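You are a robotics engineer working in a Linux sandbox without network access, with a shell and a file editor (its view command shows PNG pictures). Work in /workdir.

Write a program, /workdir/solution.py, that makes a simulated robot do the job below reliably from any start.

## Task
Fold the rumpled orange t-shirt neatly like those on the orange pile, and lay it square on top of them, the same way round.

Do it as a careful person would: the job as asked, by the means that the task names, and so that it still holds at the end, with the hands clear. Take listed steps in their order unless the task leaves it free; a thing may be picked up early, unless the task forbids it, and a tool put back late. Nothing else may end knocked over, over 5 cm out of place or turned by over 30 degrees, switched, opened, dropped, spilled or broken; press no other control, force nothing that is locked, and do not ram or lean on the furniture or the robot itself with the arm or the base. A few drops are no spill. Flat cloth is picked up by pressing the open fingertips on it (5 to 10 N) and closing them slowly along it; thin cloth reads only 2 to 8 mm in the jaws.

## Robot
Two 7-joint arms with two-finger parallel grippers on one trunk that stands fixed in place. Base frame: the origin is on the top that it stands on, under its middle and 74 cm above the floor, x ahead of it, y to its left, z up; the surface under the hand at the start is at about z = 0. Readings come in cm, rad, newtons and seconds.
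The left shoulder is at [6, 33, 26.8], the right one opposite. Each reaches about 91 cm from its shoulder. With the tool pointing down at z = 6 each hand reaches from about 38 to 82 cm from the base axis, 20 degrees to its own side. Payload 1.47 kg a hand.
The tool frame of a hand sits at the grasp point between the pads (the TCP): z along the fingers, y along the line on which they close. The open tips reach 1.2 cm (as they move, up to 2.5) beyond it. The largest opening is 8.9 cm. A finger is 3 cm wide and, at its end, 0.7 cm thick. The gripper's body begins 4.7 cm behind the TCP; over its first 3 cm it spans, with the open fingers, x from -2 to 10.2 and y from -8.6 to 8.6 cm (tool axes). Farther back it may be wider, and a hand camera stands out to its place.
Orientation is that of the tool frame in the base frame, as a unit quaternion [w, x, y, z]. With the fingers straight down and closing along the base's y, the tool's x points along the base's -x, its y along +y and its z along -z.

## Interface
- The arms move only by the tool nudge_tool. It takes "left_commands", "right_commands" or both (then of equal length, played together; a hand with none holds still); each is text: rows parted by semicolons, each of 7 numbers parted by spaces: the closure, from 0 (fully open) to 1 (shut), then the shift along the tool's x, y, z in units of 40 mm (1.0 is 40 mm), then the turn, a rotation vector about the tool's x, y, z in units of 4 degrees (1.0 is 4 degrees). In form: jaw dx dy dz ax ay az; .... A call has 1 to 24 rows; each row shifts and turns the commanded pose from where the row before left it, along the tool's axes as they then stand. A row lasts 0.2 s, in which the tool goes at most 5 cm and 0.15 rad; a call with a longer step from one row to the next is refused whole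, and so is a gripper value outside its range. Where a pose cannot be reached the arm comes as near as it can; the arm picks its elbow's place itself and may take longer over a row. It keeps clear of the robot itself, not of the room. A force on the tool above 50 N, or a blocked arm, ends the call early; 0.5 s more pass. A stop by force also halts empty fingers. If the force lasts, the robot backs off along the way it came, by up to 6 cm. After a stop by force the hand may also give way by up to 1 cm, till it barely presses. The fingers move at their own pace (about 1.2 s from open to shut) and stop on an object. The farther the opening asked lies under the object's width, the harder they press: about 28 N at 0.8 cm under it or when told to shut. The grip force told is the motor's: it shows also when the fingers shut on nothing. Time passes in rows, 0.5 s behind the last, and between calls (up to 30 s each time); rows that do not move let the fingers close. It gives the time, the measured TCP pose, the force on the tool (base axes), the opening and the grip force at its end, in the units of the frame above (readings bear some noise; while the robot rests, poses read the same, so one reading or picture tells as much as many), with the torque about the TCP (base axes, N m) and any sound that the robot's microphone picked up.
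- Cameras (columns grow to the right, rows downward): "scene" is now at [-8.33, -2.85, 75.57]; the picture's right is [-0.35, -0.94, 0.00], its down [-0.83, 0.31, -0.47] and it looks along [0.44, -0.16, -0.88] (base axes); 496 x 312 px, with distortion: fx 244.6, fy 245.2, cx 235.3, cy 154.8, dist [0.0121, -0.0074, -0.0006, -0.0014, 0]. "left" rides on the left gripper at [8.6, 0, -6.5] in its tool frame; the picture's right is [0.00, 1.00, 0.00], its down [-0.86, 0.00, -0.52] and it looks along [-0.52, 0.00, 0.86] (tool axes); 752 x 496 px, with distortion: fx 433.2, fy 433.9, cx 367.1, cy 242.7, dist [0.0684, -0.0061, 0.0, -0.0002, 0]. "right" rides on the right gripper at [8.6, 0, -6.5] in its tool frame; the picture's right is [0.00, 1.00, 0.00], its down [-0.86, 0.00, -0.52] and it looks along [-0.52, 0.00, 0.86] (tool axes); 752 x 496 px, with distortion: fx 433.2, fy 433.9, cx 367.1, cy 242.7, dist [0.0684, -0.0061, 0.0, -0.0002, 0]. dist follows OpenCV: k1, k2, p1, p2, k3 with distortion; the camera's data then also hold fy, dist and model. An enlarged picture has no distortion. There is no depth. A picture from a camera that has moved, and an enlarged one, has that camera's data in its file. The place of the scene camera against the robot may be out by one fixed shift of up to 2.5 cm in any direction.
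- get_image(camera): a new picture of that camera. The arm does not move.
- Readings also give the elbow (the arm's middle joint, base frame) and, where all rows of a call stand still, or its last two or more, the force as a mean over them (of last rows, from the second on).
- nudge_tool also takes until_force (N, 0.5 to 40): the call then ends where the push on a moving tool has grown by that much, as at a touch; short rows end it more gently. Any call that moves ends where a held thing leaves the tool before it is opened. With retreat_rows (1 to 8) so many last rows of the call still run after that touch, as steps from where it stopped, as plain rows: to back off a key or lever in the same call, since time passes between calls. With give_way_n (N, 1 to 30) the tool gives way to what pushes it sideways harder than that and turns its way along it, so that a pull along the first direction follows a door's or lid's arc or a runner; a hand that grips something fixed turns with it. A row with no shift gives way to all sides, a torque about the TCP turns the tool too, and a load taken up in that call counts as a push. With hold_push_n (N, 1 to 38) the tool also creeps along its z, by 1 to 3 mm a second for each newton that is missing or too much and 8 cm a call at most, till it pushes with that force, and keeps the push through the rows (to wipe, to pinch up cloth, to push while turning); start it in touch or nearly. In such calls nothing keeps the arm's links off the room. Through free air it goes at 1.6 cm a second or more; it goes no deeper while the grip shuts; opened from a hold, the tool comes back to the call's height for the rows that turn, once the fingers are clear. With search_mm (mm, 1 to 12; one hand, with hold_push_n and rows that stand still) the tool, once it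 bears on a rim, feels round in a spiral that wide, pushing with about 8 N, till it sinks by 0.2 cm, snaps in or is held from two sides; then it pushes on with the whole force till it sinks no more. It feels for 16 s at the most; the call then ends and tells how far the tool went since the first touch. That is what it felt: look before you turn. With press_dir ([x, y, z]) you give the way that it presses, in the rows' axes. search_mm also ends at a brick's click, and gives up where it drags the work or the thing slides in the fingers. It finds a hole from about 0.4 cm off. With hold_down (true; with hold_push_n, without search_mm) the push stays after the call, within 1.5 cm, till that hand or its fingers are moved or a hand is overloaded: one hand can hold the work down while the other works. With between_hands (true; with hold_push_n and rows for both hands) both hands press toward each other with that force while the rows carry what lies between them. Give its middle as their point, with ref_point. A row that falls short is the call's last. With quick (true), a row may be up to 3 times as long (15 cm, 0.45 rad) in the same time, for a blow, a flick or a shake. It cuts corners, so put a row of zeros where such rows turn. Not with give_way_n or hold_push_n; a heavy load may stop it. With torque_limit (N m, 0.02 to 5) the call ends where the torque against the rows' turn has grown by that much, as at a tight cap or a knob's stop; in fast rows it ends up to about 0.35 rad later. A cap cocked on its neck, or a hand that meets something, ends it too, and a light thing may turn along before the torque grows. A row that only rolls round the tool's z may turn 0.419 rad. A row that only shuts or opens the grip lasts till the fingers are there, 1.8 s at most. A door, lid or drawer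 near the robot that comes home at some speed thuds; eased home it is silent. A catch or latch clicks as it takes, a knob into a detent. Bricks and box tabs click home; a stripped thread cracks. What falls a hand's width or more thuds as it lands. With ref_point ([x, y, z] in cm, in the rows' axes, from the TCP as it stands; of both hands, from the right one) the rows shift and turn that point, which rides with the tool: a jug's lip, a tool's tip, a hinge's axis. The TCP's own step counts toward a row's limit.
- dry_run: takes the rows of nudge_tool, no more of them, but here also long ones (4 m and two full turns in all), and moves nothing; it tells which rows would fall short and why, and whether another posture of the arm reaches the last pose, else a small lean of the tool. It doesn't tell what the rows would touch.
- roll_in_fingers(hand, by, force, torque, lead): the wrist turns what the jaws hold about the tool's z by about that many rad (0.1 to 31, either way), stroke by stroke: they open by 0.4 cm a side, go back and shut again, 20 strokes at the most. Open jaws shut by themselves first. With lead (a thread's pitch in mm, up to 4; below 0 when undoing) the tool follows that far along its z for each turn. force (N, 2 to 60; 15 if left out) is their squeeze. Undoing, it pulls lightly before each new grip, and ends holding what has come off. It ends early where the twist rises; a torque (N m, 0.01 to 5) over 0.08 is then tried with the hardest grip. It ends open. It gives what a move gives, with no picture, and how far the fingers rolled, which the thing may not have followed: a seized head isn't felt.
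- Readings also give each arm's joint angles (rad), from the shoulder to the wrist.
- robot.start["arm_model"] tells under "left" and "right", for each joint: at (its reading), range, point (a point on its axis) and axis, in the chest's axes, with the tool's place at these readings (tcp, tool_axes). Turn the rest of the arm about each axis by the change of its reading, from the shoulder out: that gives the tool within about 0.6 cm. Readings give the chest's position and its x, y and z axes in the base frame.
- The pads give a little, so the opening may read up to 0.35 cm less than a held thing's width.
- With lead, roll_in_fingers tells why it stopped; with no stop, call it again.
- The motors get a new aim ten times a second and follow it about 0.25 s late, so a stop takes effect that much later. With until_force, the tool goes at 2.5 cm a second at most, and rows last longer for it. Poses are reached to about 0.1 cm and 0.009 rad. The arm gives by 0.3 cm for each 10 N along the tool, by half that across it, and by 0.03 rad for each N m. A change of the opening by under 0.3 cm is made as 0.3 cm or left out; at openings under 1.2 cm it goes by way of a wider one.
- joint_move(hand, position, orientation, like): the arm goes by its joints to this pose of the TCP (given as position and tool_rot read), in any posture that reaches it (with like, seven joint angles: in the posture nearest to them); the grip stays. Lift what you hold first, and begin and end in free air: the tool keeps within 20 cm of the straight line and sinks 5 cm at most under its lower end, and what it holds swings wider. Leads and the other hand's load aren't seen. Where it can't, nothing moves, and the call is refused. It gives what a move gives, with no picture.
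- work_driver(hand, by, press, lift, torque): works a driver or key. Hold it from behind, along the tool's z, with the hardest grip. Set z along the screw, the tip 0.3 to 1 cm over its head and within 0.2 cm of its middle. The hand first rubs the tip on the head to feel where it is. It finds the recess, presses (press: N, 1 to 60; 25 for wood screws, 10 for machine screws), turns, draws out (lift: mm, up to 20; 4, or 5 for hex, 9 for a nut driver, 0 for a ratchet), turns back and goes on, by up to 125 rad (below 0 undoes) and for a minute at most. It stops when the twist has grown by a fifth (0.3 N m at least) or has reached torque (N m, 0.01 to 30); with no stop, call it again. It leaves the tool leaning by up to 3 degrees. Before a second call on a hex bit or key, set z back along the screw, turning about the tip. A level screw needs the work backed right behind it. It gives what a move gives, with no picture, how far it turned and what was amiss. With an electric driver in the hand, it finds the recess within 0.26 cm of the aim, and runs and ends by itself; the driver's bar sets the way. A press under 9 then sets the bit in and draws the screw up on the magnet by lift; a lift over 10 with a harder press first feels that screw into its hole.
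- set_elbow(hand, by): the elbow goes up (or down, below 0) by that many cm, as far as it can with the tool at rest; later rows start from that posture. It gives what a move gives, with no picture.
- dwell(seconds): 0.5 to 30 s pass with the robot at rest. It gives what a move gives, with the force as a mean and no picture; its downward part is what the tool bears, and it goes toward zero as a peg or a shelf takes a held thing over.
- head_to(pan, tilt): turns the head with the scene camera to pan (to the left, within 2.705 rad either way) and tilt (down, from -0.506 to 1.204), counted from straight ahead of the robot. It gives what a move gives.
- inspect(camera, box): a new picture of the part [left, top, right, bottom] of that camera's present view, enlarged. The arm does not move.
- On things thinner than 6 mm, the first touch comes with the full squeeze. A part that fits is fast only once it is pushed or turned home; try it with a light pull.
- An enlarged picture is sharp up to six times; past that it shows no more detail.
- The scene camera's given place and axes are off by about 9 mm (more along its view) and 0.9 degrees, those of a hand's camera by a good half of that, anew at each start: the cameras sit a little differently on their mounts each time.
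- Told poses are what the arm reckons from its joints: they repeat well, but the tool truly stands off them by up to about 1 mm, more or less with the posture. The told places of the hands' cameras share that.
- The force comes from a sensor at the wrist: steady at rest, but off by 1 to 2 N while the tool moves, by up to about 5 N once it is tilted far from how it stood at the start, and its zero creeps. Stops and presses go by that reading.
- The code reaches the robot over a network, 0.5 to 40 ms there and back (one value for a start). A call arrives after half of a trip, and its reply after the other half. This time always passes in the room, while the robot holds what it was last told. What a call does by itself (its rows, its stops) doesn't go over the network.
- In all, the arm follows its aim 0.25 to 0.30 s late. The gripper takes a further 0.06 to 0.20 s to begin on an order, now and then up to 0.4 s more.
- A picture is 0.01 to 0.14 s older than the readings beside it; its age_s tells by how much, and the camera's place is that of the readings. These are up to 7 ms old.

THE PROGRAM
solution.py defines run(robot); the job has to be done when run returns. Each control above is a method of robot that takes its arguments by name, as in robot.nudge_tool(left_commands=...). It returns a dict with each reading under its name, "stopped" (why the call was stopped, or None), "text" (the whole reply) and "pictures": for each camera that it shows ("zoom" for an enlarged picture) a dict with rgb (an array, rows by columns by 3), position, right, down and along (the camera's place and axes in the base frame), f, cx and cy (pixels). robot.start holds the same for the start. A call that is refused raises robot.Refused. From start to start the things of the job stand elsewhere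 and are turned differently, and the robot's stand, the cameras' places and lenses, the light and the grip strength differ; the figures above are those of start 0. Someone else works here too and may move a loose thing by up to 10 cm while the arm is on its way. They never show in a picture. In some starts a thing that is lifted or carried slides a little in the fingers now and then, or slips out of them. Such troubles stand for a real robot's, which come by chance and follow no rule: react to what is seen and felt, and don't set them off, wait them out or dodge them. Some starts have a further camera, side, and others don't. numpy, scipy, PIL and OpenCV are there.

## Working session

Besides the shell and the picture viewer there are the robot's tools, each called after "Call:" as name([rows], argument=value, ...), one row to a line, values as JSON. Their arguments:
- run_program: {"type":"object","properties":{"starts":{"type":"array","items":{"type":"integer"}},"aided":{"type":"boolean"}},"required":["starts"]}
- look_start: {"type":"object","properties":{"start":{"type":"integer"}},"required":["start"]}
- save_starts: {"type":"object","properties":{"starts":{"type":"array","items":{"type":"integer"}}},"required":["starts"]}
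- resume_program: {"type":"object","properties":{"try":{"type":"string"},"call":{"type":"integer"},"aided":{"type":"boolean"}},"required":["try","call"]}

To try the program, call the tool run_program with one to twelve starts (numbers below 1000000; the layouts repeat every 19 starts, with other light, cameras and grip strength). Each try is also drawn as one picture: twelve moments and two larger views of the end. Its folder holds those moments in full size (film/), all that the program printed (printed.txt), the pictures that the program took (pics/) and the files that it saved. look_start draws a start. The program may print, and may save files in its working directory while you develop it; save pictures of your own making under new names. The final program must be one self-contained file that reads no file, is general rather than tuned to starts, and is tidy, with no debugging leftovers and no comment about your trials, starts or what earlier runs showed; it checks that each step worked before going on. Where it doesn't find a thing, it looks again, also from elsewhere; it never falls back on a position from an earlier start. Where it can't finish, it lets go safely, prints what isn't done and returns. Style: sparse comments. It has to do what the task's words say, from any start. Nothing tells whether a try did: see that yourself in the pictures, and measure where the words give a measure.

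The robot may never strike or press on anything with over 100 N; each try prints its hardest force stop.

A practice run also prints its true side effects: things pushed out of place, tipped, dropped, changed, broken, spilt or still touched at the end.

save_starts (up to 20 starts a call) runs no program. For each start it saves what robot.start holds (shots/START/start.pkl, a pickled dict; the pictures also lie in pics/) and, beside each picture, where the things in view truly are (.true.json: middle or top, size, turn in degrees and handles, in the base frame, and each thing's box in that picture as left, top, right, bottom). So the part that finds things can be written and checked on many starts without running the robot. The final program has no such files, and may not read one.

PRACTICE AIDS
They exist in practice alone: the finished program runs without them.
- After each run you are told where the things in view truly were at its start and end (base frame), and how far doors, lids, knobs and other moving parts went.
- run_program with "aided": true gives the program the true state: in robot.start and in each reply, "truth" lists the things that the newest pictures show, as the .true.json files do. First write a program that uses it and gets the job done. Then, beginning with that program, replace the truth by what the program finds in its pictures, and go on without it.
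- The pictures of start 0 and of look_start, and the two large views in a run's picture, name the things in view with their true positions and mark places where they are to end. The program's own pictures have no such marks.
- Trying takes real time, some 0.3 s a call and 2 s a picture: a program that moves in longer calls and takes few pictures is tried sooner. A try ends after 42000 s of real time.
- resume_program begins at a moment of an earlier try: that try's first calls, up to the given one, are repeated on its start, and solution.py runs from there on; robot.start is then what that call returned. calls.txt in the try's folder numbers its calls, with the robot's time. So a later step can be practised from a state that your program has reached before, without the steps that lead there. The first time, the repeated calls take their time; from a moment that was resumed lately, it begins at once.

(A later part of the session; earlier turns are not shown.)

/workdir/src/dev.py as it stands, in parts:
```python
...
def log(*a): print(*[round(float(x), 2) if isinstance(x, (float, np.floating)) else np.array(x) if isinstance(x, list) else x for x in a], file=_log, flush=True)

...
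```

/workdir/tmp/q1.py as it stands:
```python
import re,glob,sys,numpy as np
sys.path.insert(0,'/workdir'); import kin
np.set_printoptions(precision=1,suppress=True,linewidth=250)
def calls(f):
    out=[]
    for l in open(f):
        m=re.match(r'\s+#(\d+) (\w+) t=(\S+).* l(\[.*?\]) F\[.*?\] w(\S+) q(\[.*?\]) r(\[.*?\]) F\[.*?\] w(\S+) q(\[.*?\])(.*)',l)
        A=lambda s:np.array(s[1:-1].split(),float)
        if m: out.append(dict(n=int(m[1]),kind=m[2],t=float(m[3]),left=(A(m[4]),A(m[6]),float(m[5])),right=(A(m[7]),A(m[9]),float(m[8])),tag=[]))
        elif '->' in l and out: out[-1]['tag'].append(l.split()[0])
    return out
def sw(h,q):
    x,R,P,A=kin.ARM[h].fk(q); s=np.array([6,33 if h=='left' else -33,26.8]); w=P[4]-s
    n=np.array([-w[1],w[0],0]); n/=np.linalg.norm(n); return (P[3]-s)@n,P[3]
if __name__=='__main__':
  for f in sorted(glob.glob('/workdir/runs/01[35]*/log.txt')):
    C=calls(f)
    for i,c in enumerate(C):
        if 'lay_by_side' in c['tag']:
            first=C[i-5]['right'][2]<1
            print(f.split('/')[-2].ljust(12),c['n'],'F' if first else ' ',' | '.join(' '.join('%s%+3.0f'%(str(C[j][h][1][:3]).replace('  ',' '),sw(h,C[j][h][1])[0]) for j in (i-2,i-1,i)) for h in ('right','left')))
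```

```bash
cd /workdir; cat > tmp/q2.py <<'E'
from q1 import *
for f in sorted(glob.glob(f'/workdir/runs/{sys.argv[1]}*/log.txt')):
    C=calls(f); out=[]
    for i,c in enumerate(C):
        tag=next((d['tag'][0] for d in C[i:] if d['tag']),'')
        for h in ('left','right'):
            s,e=sw(h,c[h][1])
            if (abs(s)>float(sys.argv[2]) or abs(e[1])>43 or abs(c[h][1][0])>1.9) and (i==0 or np.abs(c[h][1]-C[i-1][h][1]).max()>0.25): out.append('%s%d %s %+.0f %s q%s'%(h[0].upper(),c['n'],tag[:10],s,e.round().astype(int),c[h][1][:3]))
    print(f.split('/')[-2],*out,sep='\n    ')
E
cd tmp; python3 q2.py 015 14 | cut -c1-100; grep -h "set_e" ../runs/0*/log.txt | head -3 | cut -c1-250
```

```text
015_start18
    L7 survey -20 [-12  22  48] q[-0.4 -0.9  0.6]
    L48 lay_out +17 [-2 49 51] q[ 1.  -0.8 -0.5]
    R56 lay_out +16 [-11 -18  47] q[-0.6 -1.   0.5]
    R133 lay_by_sid +16 [-13 -22  47] q[-0.4 -1.   0.5]
    L135 lay_by_sid +13 [-5 43 52] q[ 0.6 -0.7 -0.4]
    L143 lay_by_sid +17 [-3 49 51] q[ 0.9 -0.8 -0.5]
    L149 lay_by_sid +9 [13 38 55] q[ 2.1 -0.4 -0.8]
    L152 fold_far_s +20 [-1 52 49] q[ 1.1 -0.9 -0.5]
    L168 stack +21 [-2 52 48] q[ 1.  -0.9 -0.7]
    L176 stack +15 [-5 50 49] q[ 0.9 -0.9 -0.4]
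015_start19
    L8 survey -17 [-12  32  51] q[ 0.1 -0.8  0.5]
    L12 survey +18 [-1 50 50] q[ 1.  -0.8 -0.6]
    L23 take_tip +13 [-5 43 52] q[ 0.6 -0.7 -0.4]
    L46 lay_out +13 [-5 43 52] q[ 0.6 -0.7 -0.4]
    R53 lay_out +16 [-11 -18  47] q[-0.6 -1.   0.5]
    L103 take_tip +17 [-2 49 51] q[ 1.  -0.8 -0.5]
    L130 lay_out +17 [-2 49 51] q[ 1.  -0.8 -0.5]
    L158 lay_by_sid +13 [-4 44 52] q[ 0.7 -0.7 -0.4]
    L168 fold_far_s +17 [-3 49 51] q[ 0.9 -0.8 -0.5]
    L173  +21 [-2 52 48] q[ 1.  -0.9 -0.7]
015_start3
    L7 survey -20 [-14  28  48] q[-0.1 -0.9  0.6]
    L11 survey +15 [-3 46 52] q[ 0.8 -0.7 -0.6]
    R37 lay_out +16 [-12 -20  47] q[-0.5 -1.   0.5]
    R64 lay_by_sid +15 [ -8 -18  48] q[-0.7 -0.9  0.6]
    R83 lay_out +18 [ -9 -16  46] q[-0.7 -1.   0.6]
    R101 lay_out +16 [ -9 -17  47] q[-0.7 -1.   0.5]
    R111 lay_by_sid -20 [-12 -48  46] q[-2.6  1.   2.4]
    R112 lay_by_sid -28 [ -4 -60  19] q[-2.1  1.9  2. ]
    R113 lay_by_sid -10 [  8 -43  55] q[-1.6  0.5  2.6]
    L122 lay_by_sid +13 [-4 44 52] q[ 0.7 -0.7 -0.4]
    L131 fold_far_s +17 [-3 49 51] q[ 0.9 -0.8 -0.5]
    L136 fold_far_s -10 [ 3 16 51] q[ 2.   0.5 -0.9]
    L137 fold_far_s -8 [ 1 23 54] q[ 2.5  0.3 -1.3]
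    L138 fold_hem -13 [-2 20 52] q[ 2.3  0.7 -2.7]
    L155 stack +7 [-8 44 51] q[ 0.6 -0.8 -0.2]
    R158 check_pile -11 [  0 -44  54] q[ 0.9 -0.6 -0.4]
    R160  -17 [ -4 -48  50] q[ 0.8 -0.8 -0.6]
015_start33
    L8 survey -20 [-14  28  48] q[-0.1 -0.9  0.6]
    L12 survey +15 [-3 46 52] q[ 0.8 -0.7 -0.6]
    R78 lay_out +17 [-11 -18  47] q[-0.6 -1.   0.5]
    L88 take_tip +17 [-2 49 51] q[ 1.  -0.8 -0.5]
    L133 lay_out +17 [-2 49 51] q[ 1.  -0.8 -0.5]
    L183 fold_far_s +13 [-5 43 52] q[ 0.6 -0.7 -0.4]
    L198 lay_by_sid +17 [-5 48 51] q[ 0.8 -0.8 -0.5]
    L206 lay_by_sid +8 [12 39 55] q[ 2.  -0.4 -0.7]
    L208 take_tip +4 [10 33 56] q[ 2.  -0.2 -0.8]
    L210 take_tip +20 [-1 52 49] q[ 1.1 -0.9 -0.5]
    L254 lay_out +17 [-2 49 51] q[ 1.  -0.8 -0.5]
    R267 lay_out +17 [-11 -18  47] q[-0.6 -1.   0.5]
015_start36
    L7 survey -19 [-9 23 50] q[-0.4 -0.8  0.7]
    R38 lay_out +16 [ -9 -17  47] q[-0.7 -1.   0.5]
    L49 lay_out +20 [-3 51 49] q[ 1.  -0.9 -0.5]
    R58 lay_out +16 [ -8 -15  47] q[-0.8 -1.   0.5]
    R79 lay_out -15 [-14 -33  49] q[-0.1 -0.9 -0.5]
    L107 lay_out +17 [-2 49 51] q[ 1.  -0.8 -0.5]
    R108 lay_out -15 [-14 -33  49] q[-0.1 -0.9 -0.5]
    L145 fold_far_s +13 [-4 44 52] q[ 0.7 -0.7 -0.4]
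    L153 fold_hem +20 [ 1 53 48] q[ 1.2 -0.9 -0.6]
015_start5
    L7 survey -16 [-11  27  51] q[-0.2 -0.8  0.5]
    L11 survey +23 [-7 51 46] q[ 0.8 -1.  -0.7]
    L73 lay_by_sid +17 [-3 49 51] q[ 0.9 -0.8 -0.5]
    L79 lay_by_sid -16 [-9 27 52] q[ 3.1  0.6 -1.9]
    L80 lay_by_sid -22 [-15  27  47] q[ 3.1  0.9 -2. ]
    L81 lay_by_sid -20 [ 0 14 49] q[ 2.   0.9 -2.6]
    L108 stack +24 [-6 54 44] q[ 0.9 -1.1 -0.7]
    L116 stack +27 [-11  56  36] q[ 0.8 -1.4 -0.7]
    L117 stack +21 [15 59 39] q[ 1.7 -1.1 -1.7]
    L119 check_pile +24 [-3 58 41] q[ 1.1 -1.2 -0.7]
    R119 check_pile -9 [  0 -44  54] q[ 0.9 -0.6 -0.3]
    L121  +13 [-4 44 52] q[ 0.7 -0.7 -0.4]
    R121  -17 [ -4 -48  50] q[ 0.8 -0.8 -0.6]
    L123  +24 [-3 58 41] q[ 1.1 -1.2 -0.7]
```

```bash
cd /workdir/tmp; cat > q3.py <<'E'
from q1 import *
n=0
for f in sorted(glob.glob('/workdir/runs/015*/log.txt')):
    C=calls(f)
    for a,c in zip(C,C[1:]):
        if c['kind'].startswith('joint'):
            d={h:np.abs(c[h][1]-a[h][1]).max() for h in ('left','right')}; h=max(d,key=d.get)
            if d[h]<0.15: print(f.split('/')[-2][4:],c['n'],'NONE dt %.1f'%(c['t']-a['t']),*[f"{k[0]}{c[k][0].round()} {c[k][1][:3]}" for k in d])
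            else: print(f.split('/')[-2][4:],c['n'],h[0],'dt %.1f'%(c['t']-a['t']),c[h][0].round(),a[h][1][:3],'->',c[h][1][:3])
E
python3 q3.py | cut -c6-120 | head -70
```

```text
18 40 l dt 2.7 [ 41. -10.  55.] [0.4 0.3 0.9] -> [ 1.2  0.2 -0.1]
18 49 l dt 2.0 [38. 34. 44.] [ 1.  -0.8 -0.5] -> [-0.1 -0.6  0. ]
18 59 l dt 2.2 [ 41. -10.  55.] [0.3 0.3 1.1] -> [ 1.2  0.2 -0.1]
18 126 l dt 1.5 [ 41. -10.  55.] [0.6 0.2 0.6] -> [ 1.2  0.2 -0.1]
18 153 l dt 2.0 [38. 34. 44.] [ 1.1 -0.9 -0.5] -> [-0.1 -0.6  0. ]
19 2 l dt 1.2 [41. 25. 50.] [-0.1 -0.6  0.2] -> [ 0.3 -0.6 -0. ]
19 59 r dt 1.6 [ 40. -15.  55.] [-0.5 -0.6  0.6] -> [ 0.3 -0.4  0.2]
19 100 l dt 1.7 [ 41. -10.  55.] [0.5 0.3 0.7] -> [ 1.2  0.2 -0.2]
19 122 NONE dt 0.8 l[ 41. -10.  55.] [ 1.2  0.2 -0.2] r[ 23. -36.  16.] [-0.2 -0.9  0.1]
19 141 NONE dt 0.8 l[ 41. -10.  55.] [ 1.1  0.2 -0.1] r[ 24. -35.  16.] [-0.3 -0.9  0.2]
3 58 l dt 1.7 [ 41. -10.  55.] [0.5 0.3 0.7] -> [ 1.2  0.2 -0.1]
3 69 NONE dt 0.9 l[37. 34. 44.] [ 0.5 -0.7 -0.3] r[ 38. -26.  30.] [-0.3 -0.6  0.4]
3 104 l dt 1.7 [ 41. -10.  55.] [0.5 0.2 0.7] -> [ 1.2  0.2 -0.1]
3 114 r dt 3.7 [ 40. -15.  55.] [-1.6  0.5  2.6] -> [ 0.4 -0.4  0.1]
3 139 l dt 4.6 [38. 34. 44.] [ 2.3  0.7 -2.7] -> [-0.1 -0.6  0. ]
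3 161 r dt 1.3 [ 38. -38.  38.] [ 0.8 -0.8 -0.6] -> [ 0.3 -0.7 -0.3]
33 84 l dt 1.7 [ 41. -10.  55.] [0.6 0.2 0.7] -> [ 1.2  0.2 -0.1]
33 89 r dt 1.6 [ 40. -15.  55.] [-0.4 -0.5  0.6] -> [ 0.3 -0.4  0.2]
33 120 NONE dt 0.8 l[ 41. -10.  55.] [ 1.1  0.2 -0.1] r[ 24. -34.  19.] [-0.2 -0.9  0.1]
33 152 NONE dt 0.8 l[ 41. -10.  55.] [ 1.1  0.2 -0.1] r[ 24. -34.  19.] [-0.4 -0.9  0.2]
33 211 l dt 2.3 [38. 34. 44.] [ 1.1 -0.9 -0.5] -> [-0.1 -0.6  0. ]
33 242 l dt 2.4 [ 41. -10.  55.] [0.3 0.3 1.1] -> [ 1.2  0.2 -0.1]
36 25 NONE dt 0.9 l[38. 34. 44.] [ 0.1 -0.6 -0. ] r[ 38. -26.  30.] [-0.4 -0.6  0.4]
36 41 l dt 2.2 [ 41. -10.  55.] [0.3 0.4 1.2] -> [ 1.2  0.2 -0.1]
36 50 l dt 2.0 [38. 34. 44.] [ 1.  -0.9 -0.5] -> [-0.1 -0.6  0. ]
36 61 l dt 3.4 [ 41. -10.  55.] [-1.2 -0.4  1.7] -> [ 1.2  0.2 -0.1]
36 70 r dt 2.4 [ 40. -15.  55.] [-0.4 -0.6  0.6] -> [ 0.3 -0.4  0.2]
36 89 l dt 1.7 [ 41. -10.  55.] [0.6 0.2 0.7] -> [ 1.2  0.2 -0.1]
36 99 NONE dt 0.8 l[ 41. -10.  55.] [ 1.1  0.2 -0.1] r[ 23. -36.  16.] [-0.1 -0.9 -0.1]
36 118 NONE dt 0.8 l[ 41. -10.  55.] [ 1.1  0.2 -0.1] r[ 24. -38.  16.] [-0.1 -0.9 -0.1]
36 154 l dt 2.9 [37. 34. 44.] [ 1.2 -0.9 -0.6] -> [-0.1 -0.6  0. ]
5 57 l dt 1.6 [ 41. -10.  55.] [0.6 0.2 0.6] -> [ 1.2  0.2 -0.2]
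5 82 l dt 4.8 [38. 34. 44.] [ 2.   0.9 -2.6] -> [-0.1 -0.6  0. ]
5 83 r dt 1.5 [ 40. -15.  55.] [ 0.9 -0.4 -0.2] -> [ 0.3 -0.4  0.2]
5 100 r dt 1.1 [ 40. -15.  55.] [ 0.7 -0.4 -0. ] -> [ 0.3 -0.4  0.2]
5 122 r dt 2.0 [ 38. -38.  38.] [ 0.8 -0.8 -0.6] -> [ 0.3 -0.7 -0.3]
```

```bash
cd /workdir; ls; wc -l src/*.py; cat mk.sh; cat src/a_motion.py
```

```text
__pycache__
cal.py
cr.py
gr.py
kin.py
lg.py
lib.py
lq.py
mk.sh
mock0.py
mont.py
ov.py
pics
pk.py
rec.py
rq.py
runs
sh.py
shots
sim
solution.py
src
start0
tmp
zf.py
  218 src/a_motion.py
  268 src/b_vision.py
   92 src/base0.py
  128 src/base1.py
  153 src/base2.py
  535 src/c_skills.py
   67 src/dev.py
   20 src/e1.py
   36 src/e2.py
   11 src/e3.py
   19 src/e4.py
  144 src/e5.py
  212 src/e6.py
   47 src/reh.py
   23 src/t1.py
 1973 total
#!/bin/bash
# mk.sh [dev]
cd /workdir; cat src/a_motion.py src/b_vision.py src/c_skills.py > solution.py
[ "$1" = dev ] && cat src/dev.py >> solution.py
python3 -m py_compile solution.py && wc -l solution.py
"""Spread a rumpled t-shirt, fold it like those on the pile and lay it on them. Lengths in cm, angles in degrees."""
from itertools import combinations

import cv2
import numpy as np
from scipy.optimize import least_squares
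from scipy.spatial.transform import Rotation as Rot

HANDS = ("left", "right")
OTHER = {"left": "right", "right": "left"}
SIGN = {"left": 1, "right": -1}
BASE = {"left": np.array([6.0, 33.0]), "right": np.array([6.0, -33.0])}
USUAL_BEARING = {"left": 25, "right": 5}
DOWN = np.diag([-1.0, 1.0, -1.0])
SPAN = 8.88
TIP = 2.43
LEANS = np.arange(-60, 80, 0.25)


class Setback(Exception):
    """A step did not work; the job goes on from a fresh look."""


class Missed(Setback):
    """A pinch took no cloth; the shirt lies as before."""


class Blocked(Setback):
    """An arm was stopped on its way."""


class Lost(Setback):
    """The shirt has to be looked for on the pile."""


class GiveUp(Exception):
    """The job cannot be finished."""


def unit(v):
    v = np.asarray(v, float)
    return v / (np.linalg.norm(v) + 1e-9)


def heading(v):
    return float(np.degrees(np.arctan2(v[1], v[0])))


def way(angle):
    return np.array([np.cos(np.radians(angle)), np.sin(np.radians(angle))])


def across(v):
    return np.array([-v[1], v[0]])


def wrap(angle):
    return (angle + 180) % 360 - 180


def dist(a, b):
    return float(np.hypot(a[0] - b[0], a[1] - b[1]))


def pose(xy, z, yaw, lean=(0, 0), gap=SPAN):
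    """Place of the shut fingertips, yaw (180: camera ahead), lean of the fingers toward x and y, opening."""
    return np.array([xy[0], xy[1], z, yaw, lean[0], lean[1], gap], float)


def change(p, xy=None, z=None, yaw=None, lean=None, gap=None):
    p = p.copy()
    for part, value in ((slice(0, 2), xy), (2, z), (3, yaw), (slice(4, 6), lean), (6, gap)):
        if value is not None:
            p[part] = value
    return p


def leaning(lean):
    return Rot.from_rotvec([lean[1], -lean[0], 0], degrees=True)


def axes(p):
    return (leaning(p[4:6]) * Rot.from_euler("z", p[3], degrees=True)).as_matrix() @ DOWN


def bearing(hand, xy):
    return heading(np.asarray(xy[:2]) - BASE[hand])


def in_reach(hand, p):
    """The pose with its lean changed as little as the arm's reach demands; the wrist must stay bent."""
    out = unit(p[:2] - BASE[hand])
    s, c = np.sin(np.radians(LEANS)), np.cos(np.radians(LEANS))
    far, high = dist(p, BASE[hand]) - 29.3 * s - 7.6 * c, p[2] + 29.3 * c - 7.6 * s - 26.8
    span = np.hypot(far, high)
    forearm = np.degrees(np.arccos(np.minimum((span ** 2 + 347) / (70.2 * span), 1)) - np.arctan2(high, far)) + 12.75
    miss = np.maximum(span - 63.4, 0) + np.maximum(15.8 - far, 0) + 0.1 * np.maximum(LEANS + forearm - 75, 0)
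    want = p[4:6] @ out
    best = LEANS[np.argmin(miss * 100 + np.abs(LEANS - want))]
    return change(p, lean=p[4:6] + out * (best - want))


def resting(p, height):
    """The pose lowered till its lower fingertip is at this height."""
    R = axes(p)
    back = TIP - np.interp(p[6], [0, 2.7, 4.5, 6.5, SPAN], [2.43, 2.5, 2.36, 2.0, 1.22])
    return change(p, z=height + back * R[2, 2] + abs(R[2, 1]) * (p[6] / 2 + 0.6) + abs(R[2, 0]))


class Arms:
    def __init__(self, robot):
        self.robot = robot
        self.state = dict(robot.start)
        self.at = {h: self.measured(h, SPAN if self.width(h) > 3 else 0) for h in HANDS}

    def __getitem__(self, hand):
        return self.at[hand]

    def width(self, hand):
        return self.state[hand + "_gripper_width"]

    def force(self, hand):
        return np.array(self.state[hand + "_wrist_force"], float)

    def holds(self, hand):
        return bool(self.at[hand][6] == 0 and 0.08 < self.width(hand) < 3)

    def tool(self, hand):
        w, x, y, z = self.state[hand + "_tool_rot"]
        return np.array(self.state[hand + "_position"], float), Rot.from_quat([x, y, z, w]).as_matrix()

    def measured(self, hand, gap, near=None):
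        tcp, R = self.tool(hand)
        tip = tcp + TIP * R[:, 2]
        lean = unit(R[:2, 2]) * np.degrees(np.arccos(np.clip(-R[2, 2], -1, 1)))
        yaw = heading(-leaning(lean).inv().apply(R[:, 0]))
        if near is None:
            near = bearing(hand, tip) + 180 + SIGN[hand] * np.degrees(self.state[hand + "_joint angles"][6])
        return pose(tip, tip[2], near + wrap(yaw - near), lean, gap)

    def rows(self, hand, poses):
        tcp, R = self.tool(hand)
        rows = []
        for p in poses:
            S = axes(p)
            goal = p[:3] - TIP * S[:, 2]
            row = np.clip(1 - p[6] / SPAN, 0, 1), *(R.T @ (goal - tcp) / 4), *(Rot.from_matrix(R.T @ S).as_rotvec(degrees=True) / 4)
            rows.append(" ".join("%.4f" % v for v in row))
            tcp, R = goal, S
        return "; ".join(rows)

    def plan(self, goals, step, turn):
        """One pose a row, from where the hands are through their goals, leg by leg together."""
        now = {h: self.at[h] for h in goals}
        paths = {h: [] for h in goals}
        for leg in range(max(map(len, goals.values()))):
            then = {h: in_reach(h, g[min(leg, len(g) - 1)]) for h, g in goals.items()}
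            fine, cost = {}, np.zeros(12)
            for h in goals:
                fine[h] = np.array([now[h]] + [in_reach(h, p) for p in np.linspace(now[h], then[h], 13)[1:]])
                R = Rot.from_matrix([axes(p) for p in fine[h]])
                shifts = np.linalg.norm(np.diff(fine[h][:, :3] - R.apply([0, 0, TIP]), axis=0), axis=1)
                cost = np.max([cost, shifts / step, (R[:-1].inv() * R[1:]).magnitude() / turn], axis=0)
            total = np.r_[0, np.cumsum(cost + 1e-4)]
            marks = np.linspace(0, total[-1], int(np.ceil(total[-1])) + 1)[1:]
            for h in goals:
                paths[h] += list(np.stack([np.interp(marks, total, column) for column in fine[h].T], 1))
            now = then
        return paths

    def go(self, goals, step=4.6, **options):
        """Moves through the poses given for each hand, `step` cm a row. Returns why it was stopped, if it was."""
        goals = {h: g if isinstance(g, list) else [g] for h, g in goals.items()}
        quick = step > 4.8
        if quick:
            options["quick"] = True
        paths = self.plan(goals, step, 0.3 if quick else 0.138)
        while True:
            left = len(next(iter(paths.values())))
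            size = -(-left // -(-left // 24))
            commands = {h + "_commands": self.rows(h, path[:size]) for h, path in paths.items()}
            self.state.update(self.robot.nudge_tool(**commands, **options))
            for h, path in paths.items():
                self.at[h] = self.measured(h, path[size - 1][6], path[size - 1][3])
            if self.state["stopped"] or size == left:
                return self.state["stopped"]
            paths = self.plan({h: path[size:] for h, path in paths.items()}, *((14, 0.43) if quick else (4.95, 0.148)))

    def picture(self, hand):
        self.state.update(self.robot.get_image(camera=hand))
        return self.state["pictures"][hand]

    def fingers(self, hand):
        tcp, R = self.tool(hand)
        half = self.width(hand) / 2
        tip = 1.6 if half > 4 else 2.8
        shape = np.array([(x, y, z) for x in (-1.8, 1.8) for y, z in ((half - 0.3, tip), (half + 1.2, tip), (half - 0.3, -4), (half + 2.6, -4))])
        return [tcp + shape * [1, side, 1] @ R.T for side in (1, -1)]

    def body(self, hand):
        tcp, R = self.tool(hand)
        return tcp + np.array([(x, y, z) for x in (-5, 11.5) for y in (-5.5, 5.5) for z in (-4.5, -26)]) @ R.T

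    def settle(self, hand, goal):
        """Goes by the joints to a pose in free air, if the hand is not there or its elbow has drifted sideways."""
        p = in_reach(hand, goal)
        R = axes(p)
        tcp, (x, y, z, w) = p[:3] - TIP * R[:, 2], Rot.from_matrix(R).as_quat().tolist()
        inward = -SIGN[hand] * bearing(hand, tcp - 27 * R[:, 2])
        twist = (inward - USUAL_BEARING[hand]) / 2
        if abs(np.degrees(self.state[hand + "_joint angles"][2]) - twist) < 16 and np.linalg.norm(self.at[hand][:3] - p[:3]) < 3:
            return
        like = np.radians([inward - twist, -20, twist, 100, 0, 85, inward + SIGN[hand] * (p[3] - 180)])
        try:
            self.state.update(self.robot.joint_move(hand=hand, position=tcp.tolist(), orientation=[w, x, y, z], like=like.tolist()))
        except self.robot.Refused:
            self.state.update(self.robot.set_elbow(hand=hand, by=15))
        self.at[hand] = self.measured(hand, self.at[hand][6])
```

```bash
cd /workdir; cat src/b_vision.py
```

```text
CELL = 0.2
CORNER = np.array([-2.0, -66.0])
GRID = CORNER + CELL * np.indices((390, 640)).transpose(1, 2, 0)

# Half of the flat shirt's outline, across and up from the middle of its hem.
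HEM, ARMPIT, CUFF, SLEEVE, SHOULDER, NECK = np.array([(16.1, 0), (16.2, 24.6), (19.8, 24.0), (24.8, 32.5), (15.0, 37.3), (4.8, 41.4)])
HEM_PART = np.array([(-HEM[0], 10), -HEM, HEM, (HEM[0], 10)])
CORNER_PART = np.array([(7, 0), HEM, (HEM[0], 12)])
SLEEVE_PART = np.array([ARMPIT - [0, 3], ARMPIT, CUFF, SLEEVE, SHOULDER])
SIDE_PART = np.array([(2, 0), HEM, ARMPIT - [0, 2]])


class Frame:
    """A place on the table: v runs toward the collar, u to the right of that."""

    def __init__(self, origin, angle):
        self.origin, self.angle = np.array(origin, float), wrap(angle)
        self.up, self.side = way(angle), way(angle - 90)

    def __call__(self, uv):
        return self.origin + np.asarray(uv, float) @ [self.side, self.up]

    def local(self, xy):
        return (np.asarray(xy) - self.origin) @ np.transpose([self.side, self.up])


def project(pic, points):
    q = (points - pic["position"]) @ np.transpose([pic["right"], pic["down"], pic["along"]])
    depth = np.maximum(q[..., 2], 0.5)
    x, y = np.clip(q[..., 0] / depth, -1.5, 1.5), np.clip(q[..., 1] / depth, -1.5, 1.5)
    k1, k2, p1, p2, k3 = pic.get("dist", np.zeros(5))
    r2 = x * x + y * y
    radial = 1 + r2 * (k1 + r2 * (k2 + r2 * k3))
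    u = pic["f"] * (x * radial + 2 * p1 * x * y + p2 * (r2 + 2 * x * x)) + pic["cx"]
    v = pic.get("fy", pic["f"]) * (y * radial + p1 * (r2 + 2 * y * y) + 2 * p2 * x * y) + pic["cy"]
    return np.stack([u, v], -1)


def remounted(pic, error):
    """The picture with its camera shifted and turned in its own axes."""
    R = np.array([pic["right"], pic["down"], pic["along"]])
    right, down, along = Rot.from_rotvec(error[3:], degrees=True).as_matrix() @ R
    return {**pic, "position": pic["position"] + error[:3] @ R, "right": right, "down": down, "along": along}


def features(pic):
    """The sight lines of a picture's features in the camera's axes, and what the features look like."""
    points, looks = cv2.SIFT_create(1500, contrastThreshold=0.02).detectAndCompute(cv2.cvtColor(pic["rgb"], cv2.COLOR_RGB2GRAY), None)
    if len(points) < 2:
        return None, None
    lens = np.array([[pic["f"], 0, pic["cx"]], [0, pic.get("fy", pic["f"]), pic["cy"]], [0, 0, 1]])
    flat = cv2.undistortPoints(np.array([[p.pt] for p in points]), lens, np.array(pic.get("dist", np.zeros(5)), float))[:, 0]
    return np.c_[flat, np.ones(len(flat))], looks


def crossing(first, second, errors):
    """By how many pixels pairs of sight lines miss each other, and how far away. Each side is (hand, picture, lines)."""
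    origins, ways = [], []
    for hand, pic, lines in (first, second):
        pic = remounted(pic, errors[hand])
        lines = lines @ [pic["right"], pic["down"], pic["along"]]
        origins.append(pic["position"])
        ways.append(lines / np.linalg.norm(lines, axis=1, keepdims=True))
    base, normal = origins[1] - origins[0], np.cross(*ways)
    size = np.linalg.norm(normal, axis=1) + 1e-9
    ranges = [(np.cross(base, w) * normal).sum(1) / size ** 2 for w in ways]
    return normal @ base / size / np.hypot(*ranges) * pic["f"], np.minimum(*ranges)


def mounting_errors(shots):
    """How each hand's camera sits off its told place, from what several (hand, picture) shots have in common."""
    errors = {h: np.zeros(6) for h in HANDS}
    seen = [(hand, pic, *features(pic)) for hand, pic in shots]
    pairs = []
    for a, b in combinations([s for s in seen if s[2] is not None], 2):
        matches = [(m.queryIdx, m.trainIdx) for m, rival in cv2.BFMatcher().knnMatch(a[3], b[3], k=2) if m.distance < 0.75 * rival.distance]
        if len(matches) > 4 and np.linalg.norm(a[1]["position"] - b[1]["position"]) > 4:
            i, j = np.transpose(matches)
            miss, far = crossing((*a[:2], a[2][i]), (*b[:2], b[2][j]), errors)
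            good = (np.abs(miss) < 14) & (far > 20) & (far < 250)
            if good.sum() > 4:
                pairs.append(((*a[:2], a[2][i[good]]), (*b[:2], b[2][j[good]])))

    def misses(x):
        return np.concatenate([crossing(*pair, dict(zip(HANDS, x.reshape(2, 6))))[0] for pair in pairs] + [0.3 * x])

    return dict(zip(HANDS, least_squares(misses, np.zeros(12), loss="cauchy", f_scale=0.5).x.reshape(2, 6)))


def level_of(pics, middle):
    """The height at which two pictures agree best on the patch around a place."""
    patch = middle + np.mgrid[-7:7:0.15, -7:7:0.15].T

    def agreement(z):
        points = np.dstack([patch, np.full(patch.shape[:2], z)])
        looks = [cv2.remap(p["rgb"][..., 2].astype(np.float32), project(p, points).astype(np.float32), None, cv2.INTER_LINEAR) for p in pics]
        return np.nan_to_num(np.corrcoef(looks[0].ravel(), looks[1].ravel())[0, 1])

    best, level = max((agreement(z), z) for z in np.arange(1, 16, 0.1))
    return level if best > 0.6 else None


def disc(radius):
    return cv2.getStructuringElement(cv2.MORPH_ELLIPSE, (2 * round(radius / CELL) + 1,) * 2)


def grown(mask, radius):
    return (cv2.dilate if radius > 0 else cv2.erode)(mask.astype(np.uint8), disc(abs(radius))) > 0


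def area(mask):
    return mask.sum() * CELL ** 2


def sample(field, points):
    cells = ((points - CORNER) / CELL).astype(np.float32).reshape(1, -1, 2)
    return cv2.remap(field.astype(np.float32), cells[..., 1], cells[..., 0], cv2.INTER_LINEAR, borderMode=cv2.BORDER_REPLICATE)[0]


def block(frame, half, top):
    return np.array([[*frame(half * [u, v]), z] for u in (-1, 1) for v in (-1, 1) for z in (0, top)])


class View:
    """A picture redrawn as a map of the level z; `screens` are convex bodies that hide what is behind them."""

    def __init__(self, pic, z=0.5, screens=()):
        self.pic, self.z = pic, z
        pixels = project(pic, np.dstack([GRID, np.full(GRID.shape[:2], z)])).astype(np.float32)
        clear = np.pad(np.ones(np.subtract(pic["rgb"].shape[:2], 4), np.uint8), 2)
        for body in screens:
            cv2.fillConvexPoly(clear, cv2.convexHull(project(pic, body).astype(np.int32)), 0)
        self.seen = cv2.remap(clear, pixels, None, cv2.INTER_NEAREST) > 0
        rgb = cv2.remap(cv2.GaussianBlur(pic["rgb"].astype(np.float32), (0, 0), 0.7), pixels, None, cv2.INTER_LINEAR) + 1
        plain = self.seen & (np.ptp(rgb, axis=2) < 0.3 * rgb.max(2)) & (rgb.max(2) > 50)
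        if plain.any():
            grey = np.median(rgb[plain], axis=0)
            rgb *= grey.mean() / grey
        self.light = rgb.mean(2)
        red, green, blue = rgb.transpose(2, 0, 1)
        orange = self.seen & (red - blue > 0.36 * red + 3) & (red > 1.15 * green) & (green > 0.9 * blue)
        self.orange = grown(grown(orange, -0.4), 0.4)

    def blobs(self, gap=0.4):
        """The patches of orange cloth, print included, largest first."""
        closed = grown(grown(self.orange, gap), -gap).astype(np.uint8)
        rims = sorted(cv2.findContours(closed, cv2.RETR_EXTERNAL, cv2.CHAIN_APPROX_NONE)[0], key=cv2.contourArea, reverse=True)
        return [cv2.fillPoly(np.zeros_like(closed), [rim], 1) > 0 for rim in rims if cv2.contourArea(rim) * CELL ** 2 > 25]

    def print_on(self, blob):
        return grown(blob, -0.6) & self.seen & ~self.orange & (self.light > 0.9 * np.median(self.light[blob]))

    def folded_shirt(self):
        """The most rectangular patch with a print on it."""
        found = [b for b in self.blobs() if area(b) > 200 and area(self.print_on(b)) > 15 and rectangle(b)[2] > 0.78]
        return max(found, key=lambda b: rectangle(b)[2], default=None)

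    def table_edge(self):
        """How far ahead the smooth top gives way to the floor."""
        light = cv2.GaussianBlur(np.log(self.light), (0, 0), 2, sigmaY=0.7)
        rough = np.abs(light - cv2.GaussianBlur(light, (1, 9), 0))
        bare = grown(self.seen, -1.4) & ~grown(self.orange, 3) & (np.abs(GRID[..., 1] + 5) < 38)
        rows = np.array([np.log(np.median(r[b]) + 1e-4) if b.sum() > 50 else np.nan for r, b in zip(rough, bare)])
        steps = np.array([rows[i:i + 15].mean() - rows[i - 15:i].mean() if GRID[i, 0, 0] > 35 else 0 for i in range(len(rows) - 15)])
        best = np.argmax(np.nan_to_num(steps))
        return float(GRID[best, 0, 0] + 1.2) if steps[best] > 0.5 else None


def rectangle(blob):
    """The middle and heading of the long axis, the size, and how well the patch fills it."""
    middle, size, angle = cv2.minAreaRect(GRID[blob].astype(np.float32))
    frame = Frame(middle, angle if size[0] > size[1] else angle + 90)
    return frame, np.sort(size), area(blob) / np.prod(np.add(size, CELL))


def collar_first(view, blob, frame, size):
    """The frame turned toward the end of a folded shirt that shows the collar's seams."""
    seams = np.hypot(*np.gradient(cv2.GaussianBlur(np.log(view.light), (0, 0), 0.8)))
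    u, v = frame.local(GRID).transpose(2, 0, 1)
    cloth = grown(blob, -1.0) & ~grown(view.print_on(blob), 1.0) & (np.abs(u) < 0.3 * size[0])
    ends = [np.mean(seams[cloth & (sign * v > 0.25 * size[1])]) for sign in (1, -1)]
    return Frame(frame.origin, frame.angle + 180 * (ends[1] > ends[0]))


def locate(mask, points, angle):
    """The frame, turned little from this angle, that lays the (u, v) points best on the mask, and the share that hit it."""
    field, fits = cv2.GaussianBlur(mask.astype(np.float32), (0, 0), 1), []
    for turned in angle + np.arange(-30, 31, 1.5):
        stencil = np.zeros((161, 161), np.float32)
        np.add.at(stencil, tuple((Frame((0, 0), turned)(points) / CELL + 80).round().astype(int).clip(0, 160).T), 1 / len(points))
        hits = cv2.filter2D(field, -1, stencil, borderType=cv2.BORDER_CONSTANT)
        fits.append((hits.max(), turned, np.unravel_index(hits.argmax(), hits.shape)))
    share, turned, cell = max(fits)
    return Frame(GRID[cell], turned), share


def spaced(line):
    """Points along a counter-clockwise line, and the outward normal at each."""
    counts = [(a, b, max(1, round(dist(a, b) / 0.8))) for a, b in zip(line, line[1:])]
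    return (np.vstack([np.linspace(a, b, 2 * n + 1)[1::2] for a, b, n in counts]),
            np.vstack([np.tile(-across(unit(b - a)), (n, 1)) for a, b, n in counts]))


class Shape:
    """The shirt's patch on the table, of which only the `known` part shows."""

    def __init__(self, cloth, known):
        self.cloth, self.known, self.points = cloth, known, GRID[cloth]
        inside = cv2.distanceTransform((cloth | ~known).astype(np.uint8), cv2.DIST_L2, 5)
        outside = cv2.distanceTransform((~cloth).astype(np.uint8), cv2.DIST_L2, 5)
        self.beyond = (outside - inside + np.where(cloth, 0.5, -0.5)) * CELL
        self.sure = grown(known, -0.6).astype(np.float32)

    def tip(self, direction):
        """The end of the cloth in a direction, and the way in which that corner points."""
        reach = self.points @ direction
        end = self.points[reach > reach.max() - 0.35].mean(0)
        end = self.points[np.argmin(np.linalg.norm(self.points - end, axis=1))]
        return end, unit(end - self.points[np.linalg.norm(self.points - end, axis=1) < 4.5].mean(0))

    def tips(self, toward, bluntest=1.0):
        """The corners in plain view; first those that stick far out, are sharp and point `toward` a heading."""
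        body = GRID[grown(grown(self.cloth, 3), -3)]
        middle, scale = body.mean(0), np.linalg.inv(np.linalg.cholesky(np.cov(body.T)))
        rated, found = [], []
        for end, outward in (self.tip(way(angle)) for angle in range(0, 360, 10)):
            blunt = area(np.linalg.norm(body - end, axis=1) < 5) / (np.pi * 5 ** 2)
            if blunt < bluntest and sample(self.sure, end + outward)[0] > 0.5:
                rated.append((np.linalg.norm(scale @ (end - middle)) - 5 * blunt + 0.6 * outward @ way(toward), end, outward))
        for _, end, outward in sorted(rated, key=lambda r: -r[0]):
            if all(dist(end, other) > 5 for other, _ in found):
                found.append((end, outward))
        return found

    def find(self, line, corner, toward, angle):
        """Lays a stretch of the flat shirt's outline on the rim, its `corner` near the cloth's end `toward` a heading.

        Returns the shirt's frame, whose angle is about the one given, and the mean miss."""
        rim, normals = spaced(line)

        def frame(x):
            return Frame(x[:2] - Frame((0, 0), x[2])(corner), x[2])

        def gaps(x):
            return np.where(sample(self.sure, frame(x)(rim)) > 0.5, sample(self.beyond, frame(x)(rim)), 0.4)

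        def slopes(x):
            return np.transpose([(gaps(x + d) - gaps(x - d)).clip(-0.6, 0.6) / (2 * d.max()) for d in np.diag([0.2, 0.2, 0.8])])

        def miss(x):
            facing = sample(self.beyond, frame(x)(rim - 0.8 * normals)) < gaps(x) - 0.45
            return np.where(sample(self.sure, frame(x)(rim)) > 0.5, np.where(facing, np.minimum(np.abs(gaps(x)), 1.5), 1.5), 0.4).mean()

        start, play = np.r_[self.tip(way(toward))[0], angle], np.array([4, 4, 42])
        best = min((least_squares(gaps, start + [0, 0, turn], slopes, (start - play, start + play), loss="cauchy", f_scale=0.4, x_scale=[1, 1, 3], max_nfev=25).x
                    for turn in (-30, -15, 0, 15, 30)), key=miss)
        return frame(best), miss(best)

    def extent(self, frame, u=None, v=None):
        """The two ends of the cloth along the line at this u or this v."""
        fixed, at = (0, u) if v is None else (1, v)
        uv = frame.local(self.points)
        line = uv[np.abs(uv[:, fixed] - at) < 1.5, 1 - fixed]
        if not len(line):
            raise Setback("the shirt is out of shape")
        return np.percentile(line, [0.7, 99.3]) + [-0.25, 0.25]
```

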